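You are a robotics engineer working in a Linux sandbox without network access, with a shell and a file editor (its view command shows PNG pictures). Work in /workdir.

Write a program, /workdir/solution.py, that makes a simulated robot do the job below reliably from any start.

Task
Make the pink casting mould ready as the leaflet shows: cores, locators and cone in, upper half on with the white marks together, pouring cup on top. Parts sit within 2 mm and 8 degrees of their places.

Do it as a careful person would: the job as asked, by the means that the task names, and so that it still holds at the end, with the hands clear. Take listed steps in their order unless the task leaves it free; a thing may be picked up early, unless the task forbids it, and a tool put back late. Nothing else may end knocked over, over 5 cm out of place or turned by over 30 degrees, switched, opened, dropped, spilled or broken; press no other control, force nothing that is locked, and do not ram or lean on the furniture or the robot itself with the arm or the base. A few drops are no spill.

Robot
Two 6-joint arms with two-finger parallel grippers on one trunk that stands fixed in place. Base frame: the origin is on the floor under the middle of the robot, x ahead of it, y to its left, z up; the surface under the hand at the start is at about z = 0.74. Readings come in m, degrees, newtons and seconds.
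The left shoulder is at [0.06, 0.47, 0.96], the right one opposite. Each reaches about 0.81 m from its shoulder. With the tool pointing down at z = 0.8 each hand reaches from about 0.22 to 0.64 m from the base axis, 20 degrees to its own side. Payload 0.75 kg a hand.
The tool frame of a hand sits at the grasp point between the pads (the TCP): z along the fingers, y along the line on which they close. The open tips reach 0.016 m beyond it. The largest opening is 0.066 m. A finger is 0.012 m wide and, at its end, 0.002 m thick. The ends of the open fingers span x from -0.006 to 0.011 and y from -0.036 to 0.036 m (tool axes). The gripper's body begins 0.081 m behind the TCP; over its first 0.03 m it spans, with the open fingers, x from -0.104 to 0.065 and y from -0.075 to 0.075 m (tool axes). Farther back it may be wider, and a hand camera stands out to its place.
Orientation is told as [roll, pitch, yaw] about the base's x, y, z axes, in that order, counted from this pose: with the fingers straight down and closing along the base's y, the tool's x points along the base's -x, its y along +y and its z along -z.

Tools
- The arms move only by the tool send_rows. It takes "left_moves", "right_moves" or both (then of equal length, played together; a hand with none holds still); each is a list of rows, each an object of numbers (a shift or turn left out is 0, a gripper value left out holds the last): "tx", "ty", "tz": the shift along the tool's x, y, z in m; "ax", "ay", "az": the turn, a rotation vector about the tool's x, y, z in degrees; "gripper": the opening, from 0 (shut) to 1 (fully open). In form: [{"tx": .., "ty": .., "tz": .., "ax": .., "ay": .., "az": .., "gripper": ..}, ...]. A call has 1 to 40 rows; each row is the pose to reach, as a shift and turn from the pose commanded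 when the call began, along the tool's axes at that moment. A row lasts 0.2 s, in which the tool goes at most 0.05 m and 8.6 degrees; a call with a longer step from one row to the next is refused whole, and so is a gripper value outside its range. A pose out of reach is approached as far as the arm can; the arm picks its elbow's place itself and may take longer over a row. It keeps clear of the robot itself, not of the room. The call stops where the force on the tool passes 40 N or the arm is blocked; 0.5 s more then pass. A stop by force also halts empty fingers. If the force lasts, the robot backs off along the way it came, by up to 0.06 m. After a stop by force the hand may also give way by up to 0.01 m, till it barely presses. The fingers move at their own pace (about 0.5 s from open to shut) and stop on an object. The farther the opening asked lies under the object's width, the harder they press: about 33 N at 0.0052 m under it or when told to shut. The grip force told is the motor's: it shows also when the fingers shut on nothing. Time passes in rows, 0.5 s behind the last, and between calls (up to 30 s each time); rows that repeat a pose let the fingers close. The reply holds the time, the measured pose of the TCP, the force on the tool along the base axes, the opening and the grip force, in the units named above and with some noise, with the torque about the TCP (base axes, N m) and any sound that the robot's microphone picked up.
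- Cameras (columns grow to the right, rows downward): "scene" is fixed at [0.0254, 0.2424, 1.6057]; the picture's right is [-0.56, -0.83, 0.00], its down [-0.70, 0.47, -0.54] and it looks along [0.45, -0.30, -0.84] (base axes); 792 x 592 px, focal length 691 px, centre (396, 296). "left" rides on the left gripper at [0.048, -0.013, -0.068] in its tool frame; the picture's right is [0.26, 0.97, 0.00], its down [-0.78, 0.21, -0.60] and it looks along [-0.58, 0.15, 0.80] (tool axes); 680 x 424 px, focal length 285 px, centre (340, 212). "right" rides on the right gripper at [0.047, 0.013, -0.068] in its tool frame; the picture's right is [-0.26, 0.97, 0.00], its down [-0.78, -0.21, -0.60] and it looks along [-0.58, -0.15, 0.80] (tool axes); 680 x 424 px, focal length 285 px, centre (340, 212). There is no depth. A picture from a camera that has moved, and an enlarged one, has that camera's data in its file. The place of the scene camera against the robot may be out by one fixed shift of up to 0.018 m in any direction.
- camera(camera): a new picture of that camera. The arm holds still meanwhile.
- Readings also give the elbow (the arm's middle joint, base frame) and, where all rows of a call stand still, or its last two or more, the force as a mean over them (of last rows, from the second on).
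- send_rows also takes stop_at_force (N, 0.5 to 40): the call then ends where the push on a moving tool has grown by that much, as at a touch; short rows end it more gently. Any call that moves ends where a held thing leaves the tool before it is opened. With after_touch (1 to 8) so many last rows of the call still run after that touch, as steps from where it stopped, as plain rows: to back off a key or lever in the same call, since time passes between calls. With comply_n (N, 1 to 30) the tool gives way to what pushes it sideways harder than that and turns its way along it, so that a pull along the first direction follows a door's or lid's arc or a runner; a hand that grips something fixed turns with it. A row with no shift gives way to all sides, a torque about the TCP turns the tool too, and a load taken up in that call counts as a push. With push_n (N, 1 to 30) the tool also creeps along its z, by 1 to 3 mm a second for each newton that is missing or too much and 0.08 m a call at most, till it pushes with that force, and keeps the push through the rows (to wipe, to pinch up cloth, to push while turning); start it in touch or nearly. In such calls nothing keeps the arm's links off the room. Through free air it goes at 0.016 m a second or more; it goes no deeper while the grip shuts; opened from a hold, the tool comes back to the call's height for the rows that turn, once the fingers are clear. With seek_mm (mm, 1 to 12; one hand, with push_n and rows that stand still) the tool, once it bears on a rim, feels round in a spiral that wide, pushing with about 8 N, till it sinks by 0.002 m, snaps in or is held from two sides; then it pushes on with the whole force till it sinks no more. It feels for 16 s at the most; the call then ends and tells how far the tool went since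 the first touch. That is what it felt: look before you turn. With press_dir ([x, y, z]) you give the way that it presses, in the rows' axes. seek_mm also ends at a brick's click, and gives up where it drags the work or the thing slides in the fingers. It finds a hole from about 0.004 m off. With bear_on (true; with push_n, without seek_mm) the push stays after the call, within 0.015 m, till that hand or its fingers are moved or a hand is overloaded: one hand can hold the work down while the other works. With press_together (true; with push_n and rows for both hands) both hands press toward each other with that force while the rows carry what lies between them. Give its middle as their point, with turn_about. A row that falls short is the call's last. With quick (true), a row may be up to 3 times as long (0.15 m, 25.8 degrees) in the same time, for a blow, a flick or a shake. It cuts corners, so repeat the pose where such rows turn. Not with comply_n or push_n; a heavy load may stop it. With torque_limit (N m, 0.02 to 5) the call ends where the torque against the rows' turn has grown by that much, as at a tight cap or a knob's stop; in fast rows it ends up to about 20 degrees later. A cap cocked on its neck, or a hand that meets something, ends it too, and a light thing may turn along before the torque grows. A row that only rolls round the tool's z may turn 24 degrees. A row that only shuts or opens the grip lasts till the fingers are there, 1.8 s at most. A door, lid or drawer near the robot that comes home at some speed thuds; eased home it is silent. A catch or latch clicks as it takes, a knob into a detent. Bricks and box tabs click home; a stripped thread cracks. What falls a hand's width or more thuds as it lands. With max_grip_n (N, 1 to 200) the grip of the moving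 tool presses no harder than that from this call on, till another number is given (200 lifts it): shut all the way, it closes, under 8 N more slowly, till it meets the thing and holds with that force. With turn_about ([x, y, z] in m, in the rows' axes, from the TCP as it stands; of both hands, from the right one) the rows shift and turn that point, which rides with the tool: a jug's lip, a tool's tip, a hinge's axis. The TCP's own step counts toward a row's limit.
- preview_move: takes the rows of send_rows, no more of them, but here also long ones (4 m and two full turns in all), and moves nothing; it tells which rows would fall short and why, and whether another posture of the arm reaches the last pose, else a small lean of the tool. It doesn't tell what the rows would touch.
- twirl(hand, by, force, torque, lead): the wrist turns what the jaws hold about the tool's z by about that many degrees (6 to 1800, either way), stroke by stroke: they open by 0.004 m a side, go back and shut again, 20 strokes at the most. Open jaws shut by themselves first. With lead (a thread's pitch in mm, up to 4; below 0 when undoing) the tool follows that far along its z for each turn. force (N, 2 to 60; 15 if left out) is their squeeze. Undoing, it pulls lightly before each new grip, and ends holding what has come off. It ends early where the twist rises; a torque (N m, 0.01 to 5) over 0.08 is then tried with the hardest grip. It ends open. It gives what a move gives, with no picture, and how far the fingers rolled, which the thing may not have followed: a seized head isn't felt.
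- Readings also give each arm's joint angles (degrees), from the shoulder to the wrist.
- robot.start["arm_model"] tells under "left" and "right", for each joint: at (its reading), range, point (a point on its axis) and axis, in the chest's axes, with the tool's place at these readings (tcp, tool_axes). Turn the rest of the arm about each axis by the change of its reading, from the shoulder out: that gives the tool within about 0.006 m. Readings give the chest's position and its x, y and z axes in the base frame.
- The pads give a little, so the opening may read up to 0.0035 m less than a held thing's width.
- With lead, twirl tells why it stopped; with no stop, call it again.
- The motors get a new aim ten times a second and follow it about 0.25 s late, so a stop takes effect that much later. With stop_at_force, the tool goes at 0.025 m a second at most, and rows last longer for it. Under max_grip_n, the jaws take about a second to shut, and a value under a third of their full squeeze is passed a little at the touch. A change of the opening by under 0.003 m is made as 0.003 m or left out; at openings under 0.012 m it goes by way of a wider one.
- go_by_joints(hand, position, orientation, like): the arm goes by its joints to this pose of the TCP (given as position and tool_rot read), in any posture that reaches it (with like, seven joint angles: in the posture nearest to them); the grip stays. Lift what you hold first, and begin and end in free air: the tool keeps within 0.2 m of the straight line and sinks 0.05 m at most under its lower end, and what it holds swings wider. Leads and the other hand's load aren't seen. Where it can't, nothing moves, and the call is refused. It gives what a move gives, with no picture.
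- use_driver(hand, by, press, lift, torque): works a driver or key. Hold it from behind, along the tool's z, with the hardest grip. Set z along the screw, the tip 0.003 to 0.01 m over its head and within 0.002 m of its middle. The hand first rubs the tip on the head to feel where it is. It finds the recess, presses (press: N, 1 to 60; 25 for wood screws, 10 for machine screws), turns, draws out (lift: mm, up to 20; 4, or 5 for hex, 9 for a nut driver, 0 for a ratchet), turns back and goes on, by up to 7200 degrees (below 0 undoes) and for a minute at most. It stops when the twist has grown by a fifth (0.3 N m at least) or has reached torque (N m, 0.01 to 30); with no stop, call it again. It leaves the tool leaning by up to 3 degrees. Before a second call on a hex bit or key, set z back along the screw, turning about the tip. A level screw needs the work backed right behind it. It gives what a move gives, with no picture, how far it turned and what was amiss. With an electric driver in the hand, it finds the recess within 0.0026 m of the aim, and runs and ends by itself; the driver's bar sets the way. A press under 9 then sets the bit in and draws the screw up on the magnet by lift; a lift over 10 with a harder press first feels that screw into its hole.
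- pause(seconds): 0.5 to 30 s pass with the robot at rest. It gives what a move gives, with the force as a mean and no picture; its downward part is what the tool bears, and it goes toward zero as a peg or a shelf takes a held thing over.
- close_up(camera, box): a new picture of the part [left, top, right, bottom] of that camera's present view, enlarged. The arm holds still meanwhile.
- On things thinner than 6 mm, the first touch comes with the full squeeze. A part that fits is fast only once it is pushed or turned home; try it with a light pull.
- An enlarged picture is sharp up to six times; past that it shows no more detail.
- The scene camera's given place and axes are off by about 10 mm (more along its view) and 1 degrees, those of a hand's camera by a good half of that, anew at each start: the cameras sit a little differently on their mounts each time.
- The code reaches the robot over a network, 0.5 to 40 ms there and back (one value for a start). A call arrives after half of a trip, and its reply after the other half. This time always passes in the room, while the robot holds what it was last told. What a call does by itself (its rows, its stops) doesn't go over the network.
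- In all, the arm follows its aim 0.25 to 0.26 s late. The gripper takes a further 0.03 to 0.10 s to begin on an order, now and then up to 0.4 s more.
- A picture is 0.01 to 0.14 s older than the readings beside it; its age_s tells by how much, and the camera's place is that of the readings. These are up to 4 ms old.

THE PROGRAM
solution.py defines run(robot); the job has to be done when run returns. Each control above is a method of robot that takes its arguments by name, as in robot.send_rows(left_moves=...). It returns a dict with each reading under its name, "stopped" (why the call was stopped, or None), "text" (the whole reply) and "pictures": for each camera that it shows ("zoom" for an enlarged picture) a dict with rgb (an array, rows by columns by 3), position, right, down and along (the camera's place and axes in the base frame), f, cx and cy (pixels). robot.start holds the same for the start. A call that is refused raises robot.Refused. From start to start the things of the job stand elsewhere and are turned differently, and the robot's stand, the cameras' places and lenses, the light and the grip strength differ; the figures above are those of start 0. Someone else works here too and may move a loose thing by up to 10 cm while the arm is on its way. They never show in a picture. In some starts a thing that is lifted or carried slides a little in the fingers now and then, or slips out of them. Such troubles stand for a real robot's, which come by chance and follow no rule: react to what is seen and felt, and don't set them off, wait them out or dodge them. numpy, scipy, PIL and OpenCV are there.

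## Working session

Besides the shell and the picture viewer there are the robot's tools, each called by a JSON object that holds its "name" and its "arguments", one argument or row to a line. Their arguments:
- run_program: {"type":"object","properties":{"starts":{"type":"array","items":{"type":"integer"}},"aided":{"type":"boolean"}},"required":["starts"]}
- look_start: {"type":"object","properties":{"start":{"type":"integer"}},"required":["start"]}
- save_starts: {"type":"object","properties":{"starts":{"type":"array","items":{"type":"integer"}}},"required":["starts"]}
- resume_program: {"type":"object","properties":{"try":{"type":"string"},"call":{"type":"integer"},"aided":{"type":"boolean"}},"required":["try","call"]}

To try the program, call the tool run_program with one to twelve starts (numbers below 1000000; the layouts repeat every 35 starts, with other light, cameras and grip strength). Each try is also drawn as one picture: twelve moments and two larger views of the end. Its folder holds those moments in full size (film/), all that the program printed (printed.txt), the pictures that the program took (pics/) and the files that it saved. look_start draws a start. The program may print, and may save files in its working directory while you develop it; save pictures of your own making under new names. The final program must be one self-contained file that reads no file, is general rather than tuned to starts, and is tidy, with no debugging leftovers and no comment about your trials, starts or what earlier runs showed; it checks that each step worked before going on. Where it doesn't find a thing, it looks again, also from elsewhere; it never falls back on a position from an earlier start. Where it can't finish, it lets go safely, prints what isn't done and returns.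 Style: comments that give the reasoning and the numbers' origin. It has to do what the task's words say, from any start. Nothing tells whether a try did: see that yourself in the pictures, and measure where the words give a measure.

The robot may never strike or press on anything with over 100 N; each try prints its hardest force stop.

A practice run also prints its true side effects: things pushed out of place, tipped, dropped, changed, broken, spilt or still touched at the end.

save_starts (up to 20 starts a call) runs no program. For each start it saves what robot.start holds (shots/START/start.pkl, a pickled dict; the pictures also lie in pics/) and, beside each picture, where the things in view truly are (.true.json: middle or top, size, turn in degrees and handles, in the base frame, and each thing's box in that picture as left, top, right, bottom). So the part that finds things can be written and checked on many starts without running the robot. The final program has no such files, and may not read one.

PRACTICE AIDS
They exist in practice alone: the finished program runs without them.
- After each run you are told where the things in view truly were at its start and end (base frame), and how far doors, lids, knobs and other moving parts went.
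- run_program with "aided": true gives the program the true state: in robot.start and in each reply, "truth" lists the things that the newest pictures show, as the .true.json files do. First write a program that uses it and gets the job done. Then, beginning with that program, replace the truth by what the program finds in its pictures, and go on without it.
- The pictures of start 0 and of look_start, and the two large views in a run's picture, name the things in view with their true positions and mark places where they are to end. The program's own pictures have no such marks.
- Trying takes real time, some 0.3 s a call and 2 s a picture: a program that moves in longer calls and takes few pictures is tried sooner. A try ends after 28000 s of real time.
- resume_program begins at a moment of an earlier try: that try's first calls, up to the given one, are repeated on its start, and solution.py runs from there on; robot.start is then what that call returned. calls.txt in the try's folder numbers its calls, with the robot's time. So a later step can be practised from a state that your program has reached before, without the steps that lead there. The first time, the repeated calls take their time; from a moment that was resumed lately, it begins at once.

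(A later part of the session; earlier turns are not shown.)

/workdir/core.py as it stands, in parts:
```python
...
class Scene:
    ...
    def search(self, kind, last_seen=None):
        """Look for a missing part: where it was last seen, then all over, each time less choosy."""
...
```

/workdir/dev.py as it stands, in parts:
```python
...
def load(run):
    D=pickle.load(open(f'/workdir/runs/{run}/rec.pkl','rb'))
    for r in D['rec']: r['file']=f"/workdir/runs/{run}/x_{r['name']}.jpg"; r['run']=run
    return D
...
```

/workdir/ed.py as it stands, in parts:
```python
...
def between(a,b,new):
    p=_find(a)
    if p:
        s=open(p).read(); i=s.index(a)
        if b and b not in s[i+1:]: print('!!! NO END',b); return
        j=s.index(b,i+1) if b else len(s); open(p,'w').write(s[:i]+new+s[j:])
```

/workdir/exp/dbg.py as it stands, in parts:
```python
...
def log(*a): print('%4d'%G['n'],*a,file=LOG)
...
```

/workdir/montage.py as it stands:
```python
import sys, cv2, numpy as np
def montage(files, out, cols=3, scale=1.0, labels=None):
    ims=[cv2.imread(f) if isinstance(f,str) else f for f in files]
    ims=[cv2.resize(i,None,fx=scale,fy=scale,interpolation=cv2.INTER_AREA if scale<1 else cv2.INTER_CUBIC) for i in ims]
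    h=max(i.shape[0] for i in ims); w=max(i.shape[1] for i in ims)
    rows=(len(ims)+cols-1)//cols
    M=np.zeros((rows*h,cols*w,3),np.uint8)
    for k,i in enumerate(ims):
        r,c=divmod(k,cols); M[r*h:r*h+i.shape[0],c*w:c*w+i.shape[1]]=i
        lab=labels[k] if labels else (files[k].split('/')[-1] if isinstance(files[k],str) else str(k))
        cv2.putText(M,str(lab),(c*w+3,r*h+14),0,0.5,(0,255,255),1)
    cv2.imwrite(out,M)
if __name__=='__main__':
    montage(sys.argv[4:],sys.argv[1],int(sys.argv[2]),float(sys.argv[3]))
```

View /workdir/runs/020_start44/film.png

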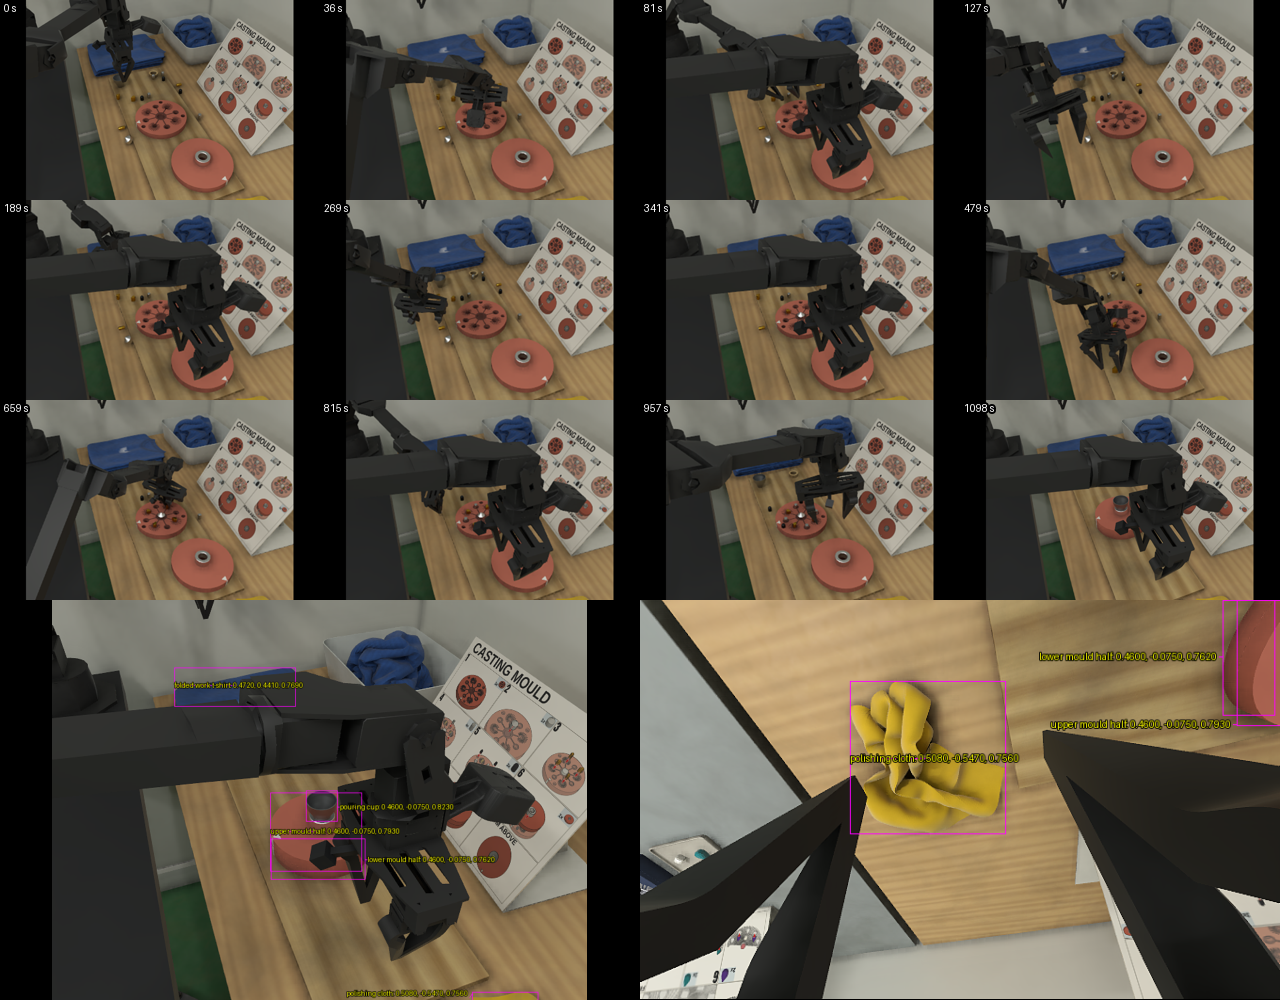

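```bash
cd /workdir && cat show.py dev.py | head -70; for s in 39 40 41; do echo == $s; grep -v TEXT runs/020_start$s/log.txt | grep -E "recognise|PICK loc|confirm loc|missing" | awk '!/pouring cup.* 0\.0/' | cut -c1-130 | tail -32; done
```

```text
"""show.py run n1 n2 ... : pictures with their fits"""
from dev import *
import sys
KIND={k.name:k for k in LEAFLET_ORDER}
def recs(run): return {r['name']:r for r in load(run)['rec']}
def pic(r,g=.8):
    v=view_of(r); im=bgr(v,g)
    for n,f in r['fits']: draw(im,v,KIND[n].solid,v.place@f)
    return im
if __name__=='__main__':
    R=recs(sys.argv[1]); N=[]
    for a in sys.argv[2:]:
        lo,hi=(a.split('-')*2)[:2]; N+=[n for n in R if int(lo)<=n<=int(hi)]
    c=2 if len(N)<=4 else 3 if len(N)<=9 else 4
    montage([pic(R[n]) for n in N],'v/m.png',c,{2:1,3:.8,4:.62}[c],[str(n) for n in N])
from core import *
import pickle, glob, time, os
from montage import montage
np.set_printoptions(precision=2,suppress=True,linewidth=200)
def draw(im,view,solid,frame,col=(0,255,0)):
    pts,sp=solid.outline(carry(inverse(frame),view.eye[None])[0])
    for p,s in zip(pts,sp):
        a,b=view.pixels(carry(frame,np.array([p-s*.3,p+s*.3])))
        if max(abs(a).max(),abs(b).max())<5000: cv2.line(im,tuple((a*16).astype(int)),tuple((b*16).astype(int)),col,1,cv2.LINE_AA,4)
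    return im
def bgr(view,g=1): return (255*(view.rgb[...,::-1]/255.)**g).astype(np.uint8).copy()
def given_place(p):
    U,_,V=np.linalg.svd(np.array([p['right'],p['down'],p['along']]).T); return frame_of(np.array(p['position'])*1000,U@V)
def load(run):
    D=pickle.load(open(f'/workdir/runs/{run}/rec.pkl','rb'))
    for r in D['rec']: r['file']=f"/workdir/runs/{run}/x_{r['name']}.jpg"; r['run']=run
    return D
def view_of(r):
    v=View(dict(r,rgb=cv2.imread(r['file'])[...,::-1].copy()),r['place'])
    if r.get('hand') is not None:
        for s in(-1,1): v.hide(carry(r['hand'],finger(s,r['gap'],75).reshape(-1,3)),.8*v.scale(origin(r['hand'])))
    return v
RUNS=[os.path.basename(d) for d in sorted(glob.glob('/workdir/runs/009_*')+glob.glob('/workdir/runs/010_*'))]
def pairs(name=None):
    out=[]
    for run in RUNS:
        R=[r for r in load(run)['rec'] if 'thing' in r]
        for a,b in zip(R[::2],R[1::2]):
            if 'tilt' in a['thing'] and a['thing']['name'] in ([name] if name else ('drop core','round core','domed locator','spreader cone','upper mould half','pouring cup')): out.append((a,b))
    return out
def crop(im,w=300,h=300): H,W=im.shape[:2]; return im[H//2-h//2:H//2+h//2,W//2-w//2:W//2+w//2]
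def final_views(run,first='sm'):
    D=load(run); cal=Calibration(); cal.state=D['cal']; out=[]
    for r in D['rec']:
        if r['name'][0] in first:
            r['hand']=cal.hand(r['side'],r['angles']); r['place']=r['hand']@D['mounts'][r['side']]
            v=view_of(r); v.rec=r; out.append(v)
    return D,cal,out
== 39
  82   recognise drop core [518. 147. 764.] lean 0 0.64 TRUE [-1.8  2.4 -0.5] t0
  87   recognise drop core [548. 200. 746.] lean 90 0.61 TRUE [-1.1  0.4  2.6] t90
  92   recognise cone [487. 206. 765.] lean 1 0.55 TRUE [-1.   0.5 -0.6] t0
  97   recognise pouring cup [515. 311. 775.] lean 2 0.53 TRUE [-1.4 -0.3 -0.2] t0
 101   recognise round core [425. 335. 763.] lean 1 0.61 TRUE [-1.6  0.2 -0.4] t0
 105   recognise round core [301. 338. 763.] lean 2 0.64 TRUE [-1.4 -1.  -0.3] t0
 110   recognise locator [310. 258. 761.] lean 3 0.66 TRUE [-1.7 -1.7  1.4] t0
 114   recognise drop core [325. 218. 764.] lean 1 0.61 TRUE [-0.7  1.3 -1. ] t0
 119   recognise drop core [317. 176. 763.] lean 0 0.71 TRUE [ 0.7 -1.5 -0.1] t0
 124   recognise round core [298. 140. 763.] lean 1 0.57 TRUE [-0.8 -0.7 -0.5] t0
 129   recognise locator [381. 141. 762.] lean 0 0.78 TRUE [-0.7 -0.1 -0.4] t0
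 140   recognise pouring cup [690. 206. 739.] lean 80 0.10 TRUE [-176.3  104.3   36.1] t0
 173 missing {'round core': 1}
 455   recognise drop core [ 365. -428.  747.] lean 81 0.03 TRUE [ 10.3 417.7  25.8] t0
 460   recognise drop core [ 367. -434.  763.] lean 80 0.05 TRUE [  8.5 423.8  10.4] t0
 466   recognise locator [473. 301. 758.] lean 93 0.30 TRUE [-165.1  -44.2    3.9] t0
 480   recognise round core [391. 200. 763.] lean 0 0.72 TRUE [-1.  -0.7  0. ] t0
 480 missing {}
 506 PICK locator [529.  25. 762.] lean 0 left tilt 20 camdown roll 0 width 13.9 
 508   confirm locator 0.91 True [ 0.7  0.1 -0.4  0.   0.   0. ] TRUE [-0.7 -0.1  0.4] t0
 532 PICK locator [381. 141. 762.] lean 0 left tilt 0 camup roll -0 width 13.9 
 534   confirm locator 0.84 True [ 0.3  0.9 -1.   0.   0.   0. ] TRUE [-1.  -1.   1.1] t0
 563 PICK locator [310. 258. 762.] lean 0 left tilt 0 camup roll -0 width 13.8 
 565   confirm locator 0.88 True [-0.5 -1.1 -0.6  0.   0.   0. ] TRUE [-1.2 -0.6  0.6] t0
 599   recognise locator [331. 119. 761.] lean 0 0.88 TRUE [-0.9 -1.   0.5] t0
 599 PICK locator [331. 119. 762.] lean 0 left tilt 0 camdown roll -0 width 13.9 
 602   confirm locator 0.86 True [-0.1 -0.1 -0.9  0.   0.   0. ] TRUE [-0.8 -0.9  1. ] t0
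 665   recognise locator [455. 114. 759.] lean 79 0.47 TRUE [-1.6  0.6  0.3] t90
 670   recognise pouring cup [515. 310. 775.] lean 0 0.66 TRUE [-1.5  0.3 -0.5] t0
 670 missing {}
 670 PICK locator [455. 114. 759.] lean 79 left tilt 34 camup roll -0 width 13.9 
 673   confirm locator 0.75 True [-2.2  1.1 -2.8 -2.7  1.7 -9.3] TRUE [-0.9  0.1  3.7] t90
== 40
  77   recognise drop core [271.  25. 751.] lean 1 0.66 TRUE [1.7 1.6 0.1] t0
  85   recognise round core [274. 109. 750.] lean 0 0.82 TRUE [ 0.2 -0.3  0.9] t0
  89   recognise drop core [327. 114. 763.] lean 1 0.78 TRUE [ 2.1 -0.3  0.2] t0
  93   recognise locator [360. 111. 762.] lean 1 0.90 TRUE [ 0.2 -0.2  0.3] t0
  98   recognise drop core [490. 124. 763.] lean 0 0.67 TRUE [-1.5 -1.9  0.3] t0
 102   recognise pouring cup [439. 201. 766.] lean 7 0.23 TRUE [-1.   7.9  9.1] t0
 107   recognise drop core [506. 196. 763.] lean 0 0.73 TRUE [2.1 1.1 0.4] t0
 111   recognise locator [476. 256. 760.] lean 85 0.40 TRUE [-130.2  -22.7    2. ] t0
 115   recognise pouring cup [437. 209. 775.] lean 1 0.66 TRUE [0.4 0.2 0.4] t0
 119   recognise round core [427. 291. 763.] lean 0 0.82 TRUE [0.4 0.1 0.2] t0
 123   recognise locator [345. 233. 762.] lean 0 0.95 TRUE [ 0.4 -0.   0.3] t0
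 127   recognise round core [306. 261. 763.] lean 0 0.78 TRUE [0.6 0.  0.1] t0
 133   recognise cone [559.  -6. 764.] lean 6 0.19 TRUE [  1.5  -1.6 -14.5] t137
 139   recognise locator [553. -67. 747.] lean 90 0.58 TRUE [-0.4 -0.9 -0.2] t90
 144   recognise round core [430. 113. 762.] lean 0 0.84 TRUE [0.4 0.  0.8] t0
 155 missing {'cone': 1}
 190   recognise cone [561.  -7. 750.] lean 137 0.52 TRUE [-0.2 -1.   0.2] t137
 190 missing {}
 210   recognise cone [ 320. -129.  762.] lean 137 0.76 TRUE [-0.7  0.  -0.2] t137
 483 PICK locator [360. 111. 762.] lean 0 left tilt 0 camup roll 0 width 13.9 
 485   confirm locator 0.85 True [ 1.  -1.9 -0.3  0.   0.   0. ] TRUE [-0.8  1.7  0.3] t0
 505 PICK locator [553. -67. 747.] lean 90 right tilt 18 camup roll -10 width 13.9 
 509   confirm locator 0.78 True [-0.   1.2 -1.  -0.  -0.  -0.7] TRUE [-0.4 -2.   1.1] t90
 521 PICK locator [ 401. -151.  759.] lean 90 right tilt 40 camup roll -0 width 13.9 
 525   confirm locator 0.72 True [-0.7  1.2 -0.7 -0.   0.  -0.6] TRUE [-0.6 -2.1  0.8] t90
 553 PICK locator [345. 233. 762.] lean 0 left tilt 25 camdown roll -0 width 13.9 
 558   confirm locator 0.96 True [ 0.2 -2.  -0.1  0.   0.   0. ] TRUE [0.2 1.9 0.2] t0
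== 41
  75   recognise round core [529. -74. 762.] lean 1 0.78 TRUE [ 0.1 -0.4  0.6] t0
  84   recognise locator [400. 115. 762.] lean 0 0.90 TRUE [-0.3  0.2  0.1] t0
  89   recognise drop core [331. 112. 763.] lean 0 0.76 TRUE [ 2.   0.2 -0.2] t0
  94   recognise cone [276. 149. 757.] lean 33 0.78 TRUE [0.1 0.6 0.4] t33
  99   recognise drop core [281. 208. 751.] lean 1 0.72 TRUE [ 0.9  2.  -0.1] t0
 104   recognise round core [295. 259. 763.] lean 0 0.79 TRUE [-0.2  0.1  0. ] t0
 108   recognise pouring cup [464. 220. 775.] lean 0 0.63 TRUE [-0.1 -0.  -0.2] t0
 113   recognise round core [385. 283. 763.] lean 0 0.77 TRUE [-0.3  0.2 -0. ] t0
 118   recognise round core [368. 123. 763.] lean 1 0.71 TRUE [-0.2  0.2  0.2] t0
 123   recognise locator [245. -22. 747.] lean 90 0.69 TRUE [ 0.3 -0.2  0.1] t90
 130   recognise drop core [291. -65. 763.] lean 0 0.69 TRUE [ 1.2  2.3 -0.1] t0
 138   recognise locator [541. 237. 750.] lean 3 0.63 TRUE [-0.1  0.3 -0.1] t0
 144   recognise drop core [ 401. -461.  755.] lean 97 0.03 TRUE [-108.   397.9    8. ] t0
 152 missing {'drop core': 1}
 286   recognise locator [479. 264. 753.] lean 36 0.29 TRUE [ 61.2 -26.5  -3.2] t0
 292   recognise drop core [565. -12. 776.] lean 95 0.21 TRUE [ -4.7 -11.1 -31.3] t90
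 299 missing {'drop core': 1}
 337   recognise drop core [561. -21. 746.] lean 91 0.80 TRUE [-0.5 -1.9 -1.1] t90
 337 missing {}
 361   recognise drop core [ 332. -130.  758.] lean 90 0.84 TRUE [-1.5 -1.8 -0.9] t90
 532 PICK locator [245. -22. 747.] lean 90 right tilt 5 camdown roll 0 width 13.9 
 539   confirm locator 0.79 True [-0.1  0.1 -0.3  0.  -0.  -1.9] TRUE [0.4 0.1 0.3] t90
 551 PICK locator [ 330. -250.  759.] lean 90 right tilt 40 camup roll 0 width 13.9 
 555   confirm locator 0.78 True [-0.9  1.  -0.9  0.   0.  -0.4] TRUE [0.9 0.1 1. ] t90
 578 PICK locator [400. 115. 762.] lean 0 left tilt 0 camup roll -0 width 13.9 
 582   confirm locator 0.90 True [ 0.3 -0.2 -0.3  0.   0.   0. ] TRUE [-0.6  0.4  0.4] t0
 604 PICK locator [541. 237. 750.] lean 0 left tilt 10 camdown roll -0 width 13.9 
 606   confirm locator 0.61 True [ 0.8  0.3 -0.8  0.   0.   0. ] TRUE [-0.9 -0.1  0.9] t0
 620 PICK locator [240.  20. 750.] lean 0 right tilt 10 camdown roll 0 width 13.9 
 625   confirm locator 0.88 True [-1.3 -0.2 -1.2  0.   0.   0. ] TRUE [-0.1  0.3  1.2] t0
```

```bash
cd /workdir && grep -v TEXT runs/020_start39/log.txt | awk '$1>=540 && $1<=720' | cut -c1-170; ./py show.py 020_start40 98-111 127-133
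```

```text
 540   held 0.87 0.87 0.87 [ 0.   0.3 -0.8  0.2  0.2  0. ] gap 12.6 TRUE [-0.7 -0.7  0.5] t0
 540 INSERT locator [-26.3 -72.4  -6. ] tilt 0 camdown
 541   carried [ 0.2  0.9 -0.2  0.1  0.   0.1] tq 7.8
 542   learn left [0.  0.8 0.  0.3 0.  0.3] True
 544   held 0.83 0.82 0.81 [ 0.3 -0.1 -0.4  0.   0.2  0. ] gap 12.6 TRUE [-0.8 -0.1 -0.4] t1
 545   learn left [-0.3  0.2  0.1  0.4 -0.1  0.2] True
 550   swing from [ 0.8 -2.3  5.4] calls 5 to [ 1.6 -1.1  5.4]
 552 STOPPED send_rows stopped in row 2 (left hand): it sank and bears again, or is held from two sides; the commanded pose is now the measured one
 552 restate left [-0.  -0.4 -0.3 -0.1  0.  -0. ]
 553   seek [-3.9  0.9 -4.9  1.4  0.4  0.1] dt 12
 554   held 0.81 0.84 0.75 [ 1.  -0.2 -1.  -0.1 -0.7 -0. ] gap 12.8 TRUE [0.2 0.  0. ] t21
 554   down True [-2.4  0.1  0.5] [-3.3  0.   1.4  0.8 -0.2 -0.2] [-2.3, 1.6, 5.9] TRUE [0.2 0.  0. ] t21
 558   learn left [-0.2 -0.3  0.   0.2 -0.1  0. ] True
 558   seated locator False 0.21 0.96 0.2 4.3 TRUE [-3.5  0.1  2. ] t21
 558 LOSE locator [437.  98. 776.] lean 0
 558 inspect
 560   learn left [-0.9 -0.1  0.1  0.   0.1  0. ] True
 563   learn left [ 0.1 -0.5  0.7 -0.1 -0.1 -0. ] True
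 563   seated cone True 0.83 0.84 0.3 0.5 TRUE [-1.1 -0.6  0. ] t0
 563   seated drop core True 0.45 0.46 0.1 1.3 TRUE [1.7 1.1 0. ] t0
 563   seated drop core True 0.44 0.46 0.3 0.7 TRUE [-1.8  1.2  0. ] t180
 563   seated drop core True 0.55 0.58 0.2 0.8 TRUE [-1.9 -2.3  0. ] t0
 563   seated drop core True 0.65 0.66 0.2 0.6 TRUE [ 1.7 -2.4  0. ] t0
 563   seated round core True 0.71 0.72 0.2 0.4 TRUE [-0.1 -0.7  0. ] t0
 563   seated round core True 0.65 0.66 0.2 0.6 TRUE [-0.  -0.6  0. ] t0
 563   seated round core True 0.65 0.66 0.1 0.3 TRUE [-0.1 -0.6  0. ] t0
 563   seated round core True 0.75 0.76 0.2 0.4 TRUE [-0.1 -0.6  0. ] t0
 563   seated locator False 0.06 0.10 0.2 6.8 TRUE [95.3 98.7  2. ] t21
 563   seated locator True 0.87 0.90 0.3 0.6 TRUE [-0.4 -0.2  0. ] t0
 563   seated locator False 0.21 0.86 0.2 4.4 TRUE [-3.5  0.1  2. ] t21
 563 inspected True 10
 563 PICK locator [310. 258. 762.] lean 0 left tilt 0 camup roll -0 width 13.8 
 565   confirm locator 0.88 True [-0.5 -1.1 -0.6  0.   0.   0. ] TRUE [-1.2 -0.6  0.6] t0
 568   settle [ 0.  -1.3  0.5] -> [ 0.2 -1.1  0.3 -0.1  0.1  0. ] 1
 570   gap 12.8
 571   held 0.91 0.91 0.91 [ 0.1  0.2 -0.9  0.5  0.8 -0. ] gap 12.8 TRUE [-1.1 -0.2  0.2] t0
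 571 INSERT locator [-26.3 -72.4  -6. ] tilt 1 camdown
 572   carried [-1.3 -0.2 -0.1 -0.1 -0.   0.1] tq 7.7
 573   learn left [-0.2  0.2  0.2  0.1 -0.   0.1] True
 575   held 0.60 0.73 0.72 [ 0.6 -0.2 -1.1  3.6 -2.1 -0.1] gap 12.9 TRUE [-1.5 -1.1 -0.2] t2
 576   learn left [ 0.3  0.2  0.3  0.1 -0.   0.1] True
 582   swing from [ 5.4 -4.  15.1] calls 5 to [ 7.  -0.1 13.8]
 583   held 0.78 0.76 0.75 [-1.2  0.4 -0.6  0.3 -0.2  0. ] gap 12.9 TRUE [0.2 0.8 4.4] t16
 583   down False [ 7.  -0.1 13.8] [ 6.2 -1.1 14.4 -0.9 -0.1  0.2] [2.3, 0.8, 15.1] TRUE [0.2 0.8 4.4] t16
 585   held 0.43 0.87 0.85 [  1.6  -0.2  -3.8  -2.7 -15.1   0.2] gap 12.9 TRUE [0.1 0.2 0.4] t16
 586   learn left [-0.3  0.1 -0.1  0.1  0.   0. ] True
 586 CANNOT PUT
 588   held 0.88 0.89 0.89 [ 0.7 -0.1 -1.1 -0.6 -1.6 -0.2] gap 12.9 TRUE [-1.1 -1.1 -0.2] t16
 588 ASIDE locator
 589   carried [-1.4 -0.7  0.6  0.1 -0.   0.1] tq 6.5
 589 SET DOWN locator [330. 120. 762.] lean 0 tilt 18
 594   at [ 1.3 -0.7  0.  -0.   0.  -0.2]
 594 LOSE locator [331. 119. 762.] lean 0
 594 examine [331.3 119.3 762. ]
 599   recognise locator [331. 119. 761.] lean 0 0.88 TRUE [-0.9 -1.   0.5] t0
 599 PICK locator [331. 119. 762.] lean 0 left tilt 0 camdown roll -0 width 13.9 
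 602   confirm locator 0.86 True [-0.1 -0.1 -0.9  0.   0.   0. ] TRUE [-0.8 -0.9  1. ] t0
 604   settle [ 0.7 -0.5  0.3] -> [ 0.7 -0.5  0.3  0.  -0.1 -0.1] 0
 606   gap 12.8
 607   held 0.90 0.90 0.90 [ 0.   0.3 -0.6  0.4  0.6  0. ] gap 12.8 TRUE [-0.4 -0.7  0.1] t0
 607 INSERT locator [-26.3 -72.4  -6. ] tilt 1 camdown
 608   carried [-3.6  2.  -3.6  0.2  0.7 -0.2] tq 7.7
 609   learn left [-0.1  0.1  0.2  0.  -0.   0. ] True
 611   held 0.78 0.79 0.80 [ 0.1 -0.   0.1  0.5  1.  -0. ] gap 12.8 TRUE [-1.1  0.5  1. ] t1
 612   learn left [ 0.1  0.1 -0.1 -0.1  0.1  0.1] True
 618   swing from [ 4.8 -3.7 12.1] calls 5 to [ 1.3 -0.9 12.4]
 620 STOPPED send_rows stopped in row 2 (left hand): it sank and bears again, or is held from two sides; the commanded pose is now the measured one
 620 restate left [-0.  -0.1 -0.  -0.1 -0.1  0. ]
 621   seek [  8.6   9.8 -13.8   0.6   0.1   0.3] dt 15
 622   held 0.71 0.72 0.13 [-2.9  0.7 -2.9  0.  -0.   0. ] gap 12.8 TRUE [0.9 2.5 4.7] t5
 622   down True [ 9.9  9.1 -1.4] [8.7 6.5 1.6 0.5 0.1 0.2] [-1.5, 1.6, 7.5] TRUE [0.9 2.5 4.7] t5
 626   learn left [ 0.1 -0.3  0.6 -0.  -0.1  0.1] True
 626   seated locator True 0.91 0.96 0.3 3.3 TRUE [-1.4 -0.9  0. ] t0
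 626 survey 12 ()
 636   learn left [-1.3 -0.3  0.4  0.4  0.2 -0. ] True
 647   learn right [-0.5 -0.9 -0.5 -0.1 -0.   0.1] True
 659   upper [ 392.6 -215.8  750.8] lean 0.4 score 0.80 TRUE [ 0.7 -0.5  1.2] t0
 659 examine [452. 114. 762.]
 665   recognise locator [455. 114. 759.] lean 79 0.47 TRUE [-1.6  0.6  0.3] t90
 665 examine [530. 318. 762.]
 670   recognise pouring cup [515. 310. 775.] lean 0 0.66 TRUE [-1.5  0.3 -0.5] t0
 670 missing {}
 670 PICK locator [455. 114. 759.] lean 79 left tilt 34 camup roll -0 width 13.9 
 673   confirm locator 0.75 True [-2.2  1.1 -2.8 -2.7  1.7 -9.3] TRUE [-0.9  0.1  3.7] t90
 679   settle [-0.3 -0.4  2.2] -> [ 0.7 -1.2  2.2 -1.2  0.1  0.2] 4
 681   gap 12.8
 682   held 0.77 0.76 0.77 [ 1.8  0.  -2.8 -0.2  4.7  0.1] gap 12.8 TRUE [-1.6  0.1  0.2] t90
 682 INSERT locator [72.4 26.3 -6. ] tilt 49 camdown
 684   carried [ 0.6 -0.1  0.3  0.2  0.2  0. ] tq 7.7
 685   learn left [-0.5  0.  -0.9  0.1 -0.  -0. ] True
 687   held 0.77 0.77 0.77 [ 0.1  0.  -0.3  0.   1.3 -0. ] gap 12.8 TRUE [ 0.2 -1.2  0.5] t3
 688   learn left [-0.   0.5 -0.5  0.1 -0.3  0.2] True
 694   swing from [ 1.4 -4.2  6.8] calls 5 to [-0.3  0.4  3.3]
 696   held 0.78 0.77 0.80 [ 0.2 -0.  -0.2 -0.  -0.4  0. ] gap 12.8 TRUE [-0.3 -1.   0.6] t1
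 696   down True [ 0.1 -0.4  1.1] [-0.1 -0.5  1.1  0.  -0.5  0.2] [-4.6, 8.6, 6.2] TRUE [-0.3 -1.   0.6] t1
 700   learn left [-0.2 -0.1 -0.4  0.   0.   0. ] True
 700   seated locator True 0.86 0.92 0.6 2.4 TRUE [-0.4 -1.4  0. ] t0
 700 inspect
 702   learn left [-0.4 -0.6  0.2 -0.  -0.1 -0.1] True
 705   learn left [-0.3 -0.3  0.6  0.  -0.1  0. ] True
 705   seated cone True 0.84 0.84 0.3 0.5 TRUE [-0.7 -0.7  0. ] t0
 705   seated drop core True 0.55 0.56 0.2 0.9 TRUE [1.1 1.  0. ] t0
 705   seated drop core True 0.40 0.44 0.1 1.2 TRUE [-2.5  1.1  0. ] t180
 705   seated drop core True 0.48 0.50 0.3 1.6 TRUE [-2.5 -2.5  0. ] t0
 705   seated drop core True 0.53 0.58 0.3 1.6 TRUE [ 1.  -2.5  0. ] t0
 705   seated round core True 0.72 0.72 0.4 0.5 TRUE [-0.7 -0.7  0. ] t0
 705   seated round core True 0.63 0.64 0.2 0.2 TRUE [ 0.3 -0.7  0. ] t0
 705   seated round core True 0.63 0.65 0.2 1.0 TRUE [-0.7 -0.7  0. ] t0
 705   seated round core True 0.69 0.69 0.2 0.4 TRUE [-0.8 -0.7  0. ] t0
 705   seated locator True 0.87 0.89 0.3 0.8 TRUE [-0.3 -1.4  0. ] t0
 705   seated locator True 0.90 0.90 0.4 0.8 TRUE [-0.1 -0.3  0. ] t0
 705   seated locator True 0.86 0.90 0.5 1.1 TRUE [-1.1 -1.1  0. ] t0
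 705 inspected True 12
 705 PICK upper half [ 393. -216.  773.] lean 0 right tilt 35 camup roll 0 width 43.4 
 708   confirm upper half 0.81 True [-0.7  0.1 -0.6  0.   0.   0. ] TRUE [ 1.4 -0.6  0.6] t0
 711   settle [0.4 1.1 0.2] -> [-0.1  0.5  0.4  0.2  0.3  0.1] 1
 713   lift tq 8.4 [-1.3  0.2 62.9  0.2  0.4  0.3] 1
 713   gap 43.3
 714   held 0.74 0.74 0.74 [-0.2  0.   0.   0.1  0.5  0.1] gap 43.3 TRUE [ 1.5 -0.5  0.8] t0
 714 INSERT upper half [0. 0. 0.] tilt 35 camup
 717   carried [-0.3  1.2  3.5  0.8 -0.  -0.1] tq 11.1
 719   held 0.76 0.77 0.76 [ 0.2  0.1  0.2  0.1 -0.3  0. ] gap 43.3 TRUE [ 0.1 -0.9  0.1] t0
```

View /workdir/v/m.png

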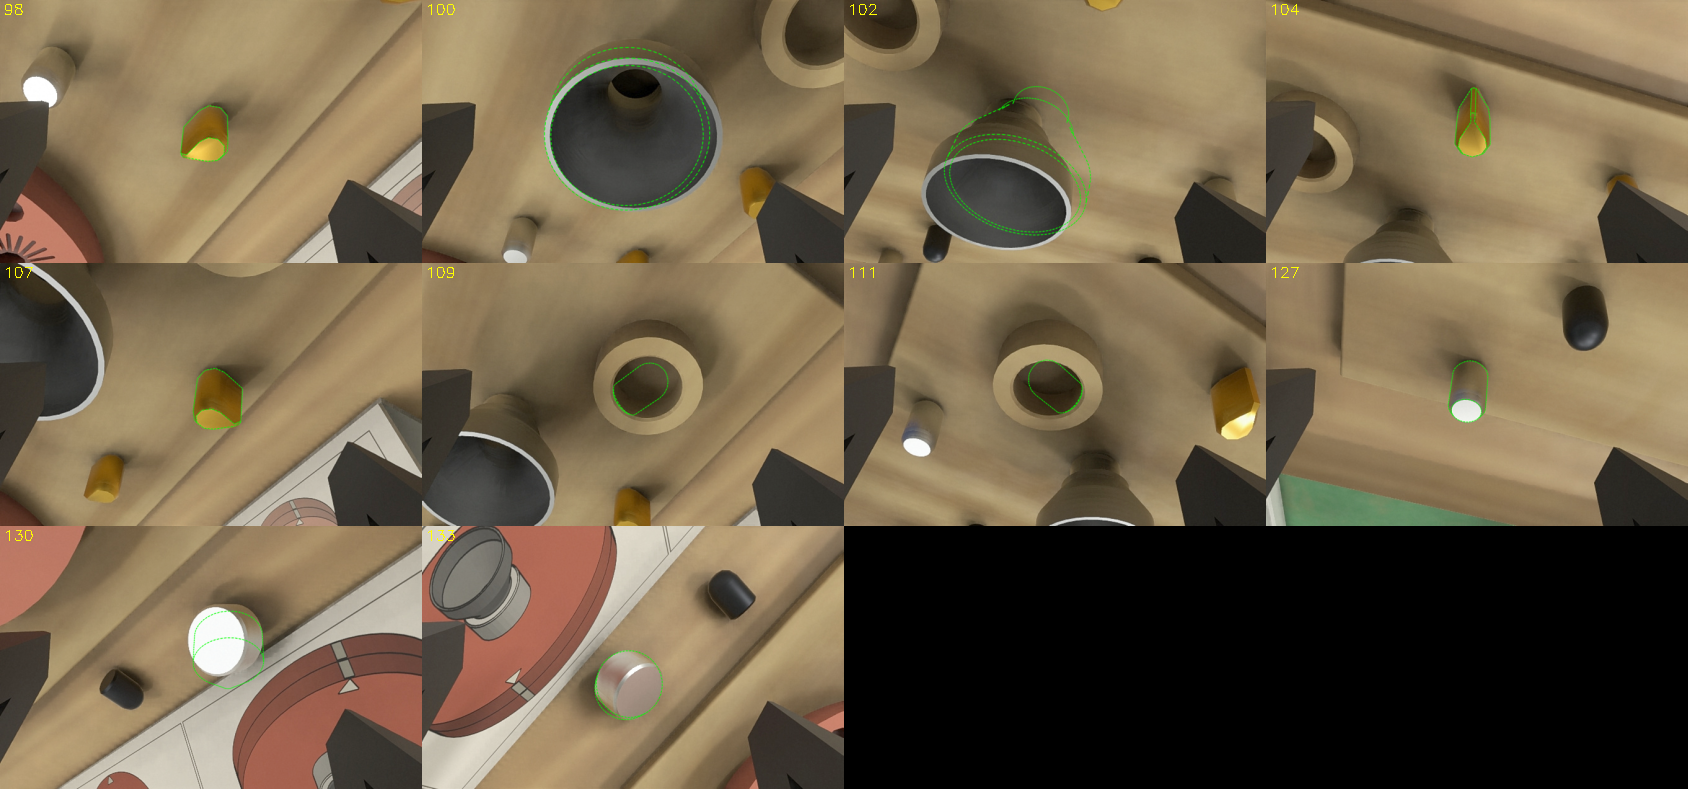

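```bash
cd /workdir && cat > exp/rs.py <<'EOF'
import re,glob,sys,numpy as np
rows=[]
for f in sorted(sum([glob.glob('runs/%s_*/log.txt'%a) for a in sys.argv[1:]],[])):
    for l in open(f):
        m=re.search(r'(\d+) +recognise ([a-z ]+) \[(.*?)\] lean (\d+) ([\d.]+) TRUE \[(.*?)\] t(\d+)',l)
        if m:
            e=np.array(m[6].split(),float); rows.append((m[2],float(m[5]),np.linalg.norm(e),int(m[4]),int(m[7]),f.split('/')[1],m[1],m[3]))
for k in sorted({r[0] for r in rows}):
    R=[r for r in rows if r[0]==k]; good=sorted(r[1] for r in R if r[2]<6); print(k,len(good),'good lowest',good[:14])
    for r in sorted(R,key=lambda r:-r[1]):
        if r[2]>=6 and r[1]>.18: print('    %.2f err %.0f lean %d true %d %s %s [%s]'%r[1:])
EOF
./py exp/rs.py 016 017 018 019 020
```

```text
cone 62 good lowest [0.45, 0.51, 0.52, 0.52, 0.55, 0.55, 0.55, 0.56, 0.57, 0.57, 0.58, 0.59, 0.6, 0.6]
    0.32 err 12 lean 4 true 0 020_start38 161 [ 480. -270.  752.]
    0.19 err 15 lean 6 true 137 020_start40 133 [559.  -6. 764.]
drop core 247 good lowest [0.32, 0.32, 0.35, 0.38, 0.44, 0.46, 0.47, 0.47, 0.48, 0.49, 0.5, 0.5, 0.53, 0.53]
    0.61 err 7 lean 90 true 90 018_start19 129 [605. 239. 743.]
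    0.57 err 7 lean 90 true 90 019_start19 129 [604. 239. 743.]
    0.28 err 7 lean 4 true 174 017_start7 555 [489. -38. 776.]
    0.28 err 7 lean 9 true 174 017_start7 570 [488. -38. 774.]
    0.21 err 34 lean 95 true 90 020_start41 292 [565. -12. 776.]
locator 175 good lowest [0.35, 0.35, 0.44, 0.47, 0.47, 0.5, 0.5, 0.5, 0.51, 0.54, 0.55, 0.56, 0.56, 0.57]
    0.40 err 132 lean 85 true 0 020_start40 111 [476. 256. 760.]
    0.30 err 171 lean 93 true 0 020_start39 466 [473. 301. 758.]
    0.29 err 137 lean 7 true 0 018_start10 92 [473. 252. 760.]
    0.29 err 67 lean 36 true 0 020_start41 286 [479. 264. 753.]
    0.23 err 23 lean 27 true 0 017_start18 94 [540. 151. 742.]
pouring cup 57 good lowest [0.41, 0.45, 0.48, 0.49, 0.51, 0.51, 0.51, 0.51, 0.52, 0.53, 0.53, 0.53, 0.53, 0.54]
    0.23 err 28 lean 15 true 0 020_start35 109 [502. 230. 753.]
    0.23 err 12 lean 7 true 0 020_start40 102 [439. 201. 766.]
round core 205 good lowest [0.38, 0.42, 0.49, 0.5, 0.5, 0.51, 0.51, 0.51, 0.52, 0.52, 0.52, 0.52, 0.52, 0.52]
```

```bash
cd /workdir && cat > exp/drag.py <<'EOF'
"""Where the lower half moved, and what the program did in between."""
import sys,glob,pickle,re,numpy as np
for d in sorted(sum([glob.glob('/workdir/runs/%s*'%a) for a in sys.argv[1:]],[])):
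    R=pickle.load(open(d+'/rec.pkl','rb'))['rec']
    L=[(int(l.split()[0]),l) for l in open(d+'/log.txt') if l.split() and l.split()[0].isdigit()]
    last=None; first=None
    for r in R:
        lo=[t for t in r['truth'] if t['name']=='lower mould half']
        if not lo: continue
        c=np.array(lo[0]['centre'])[:2]*1000
        if first is None: first=c
        if last is not None and np.linalg.norm(c-last[1])>1.5:
            ev=[l.strip()[:110] for n,l in L if last[0]<n<=r['name'] and re.search('swing|seek |TEXT.*(drag|gave)|STOPPED',l)]
            k=[l.split()[2] for n,l in L if n<=r['name'] and 'INSERT' in l][-1:]
            print(d[-11:],last[0],r['name'],k,(c-last[1]).round(),' | '.join(re.sub(r'.*\): ','',e)[:70] for e in ev))
        last=(r['name'],c)
    print('   total',d[-11:],(last[1]-first).round())
EOF
./py exp/drag.py 020 | cut -c1-250
```

```text
   total 020_start35 [1. 1.]
020_start36 183 192 ['cone'] [ 2. -3.] 186   swing from [ 0.1 -0.3  5.9] calls 3 to [ 0.3 -0.6  5.1] | it sank and bears again, or is held from two sides; the co | 189   seek [ 0.8 -1.3 -3.  -0.  -0.1  0. ] dt 8
020_start36 599 609 ['locator'] [-2. -1.] 605   swing from [2.5 2.2 6.4] calls 5 to [1.6 1.  5.2] | it sank and bears again, or is held from two sides; the c | 608   seek [-4.1 -3.8 -5.3  0.4  0.1  0.1] dt 7
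   total 020_start36 [-1. -2.]
020_start37 422 431 ['drop'] [ 0. -2.] 427   swing from [ 1.5 -0.6  3.6] calls 5 to [1.1 1.6 9.6] | it sank and bears again, or is held from two sides; the c | 430   seek [-1.9 -2.5 -9.7 -0.3  1.3  1.3] dt 12
020_start37 461 471 ['round'] [4. 6.] 467   swing from [0.5 0.2 4.7] calls 5 to [0.  0.9 7.1] | it sank and bears again, or is held from two sides; the co | 470   seek [ 6.7  4.7 -8.3  0.1  0.4  0.2] dt 19
020_start37 544 553 ['round'] [-1.  3.] 549   swing from [-0.4 -0.1  4.4] calls 5 to [-0.2  0.7  6.7] | 552   seek [-0.9  3.  -6.6 -0.2 -0.6  0.3] dt 19
   total 020_start37 [2. 7.]
020_start38 218 227 ['drop'] [-4.  5.] 223   swing from [1.6 0.3 4.3] calls 5 to [ 0.1 -0.3  8. ] | 226   seek [-4.   5.2 -7.7 -0.2  0.2 -0.2] dt 19
020_start38 460 469 ['locator'] [-2.  2.] 465   swing from [ 1.  -0.9  6.9] calls 5 to [0.4 0.3 4.6] | 468   seek [-1.8  4.2 -4.5  0.1  0.   0.1] dt 19
   total 020_start38 [-5.  6.]
   total 020_start39 [0. 1.]
020_start40 292 300 ['drop'] [-1.  4.] 296   swing from [ 2.1 -1.9  5.9] calls 3 to [-0.6  1.2  8.8] | it sank and bears again, or is held from two sides; the co | 299   seek [-1.1  3.4 -7.8 -0.3 -0.  -0.3] dt 19
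020_start40 435 445 ['round'] [1. 2.] 441   swing from [ 2.9 -2.9  7.7] calls 5 to [-1.   0.6  7.3] | 444   seek [ 1.4  2.9 -8.6  1.1  0.9  0.5] dt 21
020_start40 467 474 ['round'] [-3.  4.] 470   swing from [ 1.3 -1.5  6.6] calls 2 to [-0.3  0.4  6.7] | 473   seek [-4.1  3.5 -6.8  0.5 -0.4  0.4] dt 20
   total 020_start40 [-4. 10.]
020_start41 214 222 ['drop'] [-3.  5.] 218   swing from [-0.6 -2.2  4.1] calls 4 to [ 0.  -0.3  7.8] | 221   seek [-2.2  6.4 -8.  -0.3  0.3 -0. ] dt 19
020_start41 593 600 ['locator'] [-3.  1.] 596   swing from [ 0.8 -1.7  5.6] calls 3 to [ 1.1 -0.9  5.6] | it sank and bears again, or is held from two sides; the co | 599   seek [-6.3  1.4 -5.9  0.5  0.1  0.4] dt 9
   total 020_start41 [-6.  6.]
020_start42 188 197 ['drop'] [-2. -4.] 193   swing from [2.7 1.5 6.7] calls 5 to [-0.2 -0.4  8.2] | 196   seek [-0.9 -3.5 -8.5  0.2 -0.5  0.5] dt 20
020_start42 262 274 ['drop'] [ 2. -3.] 
   total 020_start42 [ 1. -7.]
020_start43 173 182 ['drop'] [-2. -2.] 178   swing from [ 0.  -0.1  4.5] calls 5 to [0.5 0.5 9.9] | 181   seek [-2.6 -3.8 -9.2  0.6 -0.6  0.7] dt 20
   total 020_start43 [-3. -1.]
   total 020_start44 [ 0. -2.]
020_start45 246 252 ['drop'] [-4.  5.] 
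020_start45 252 254 ['drop'] [-1.  2.] 
020_start45 342 351 ['round'] [0. 4.] 347   swing from [ 1.  -0.6  5.4] calls 5 to [-1.1  0.8  7.7] | 350   seek [ 0.8  4.1 -8.9 -0.1 -0.1 -0.3] dt 20
   total 020_start45 [-6. 11.]
   total 020_start46 [0. 0.]
```

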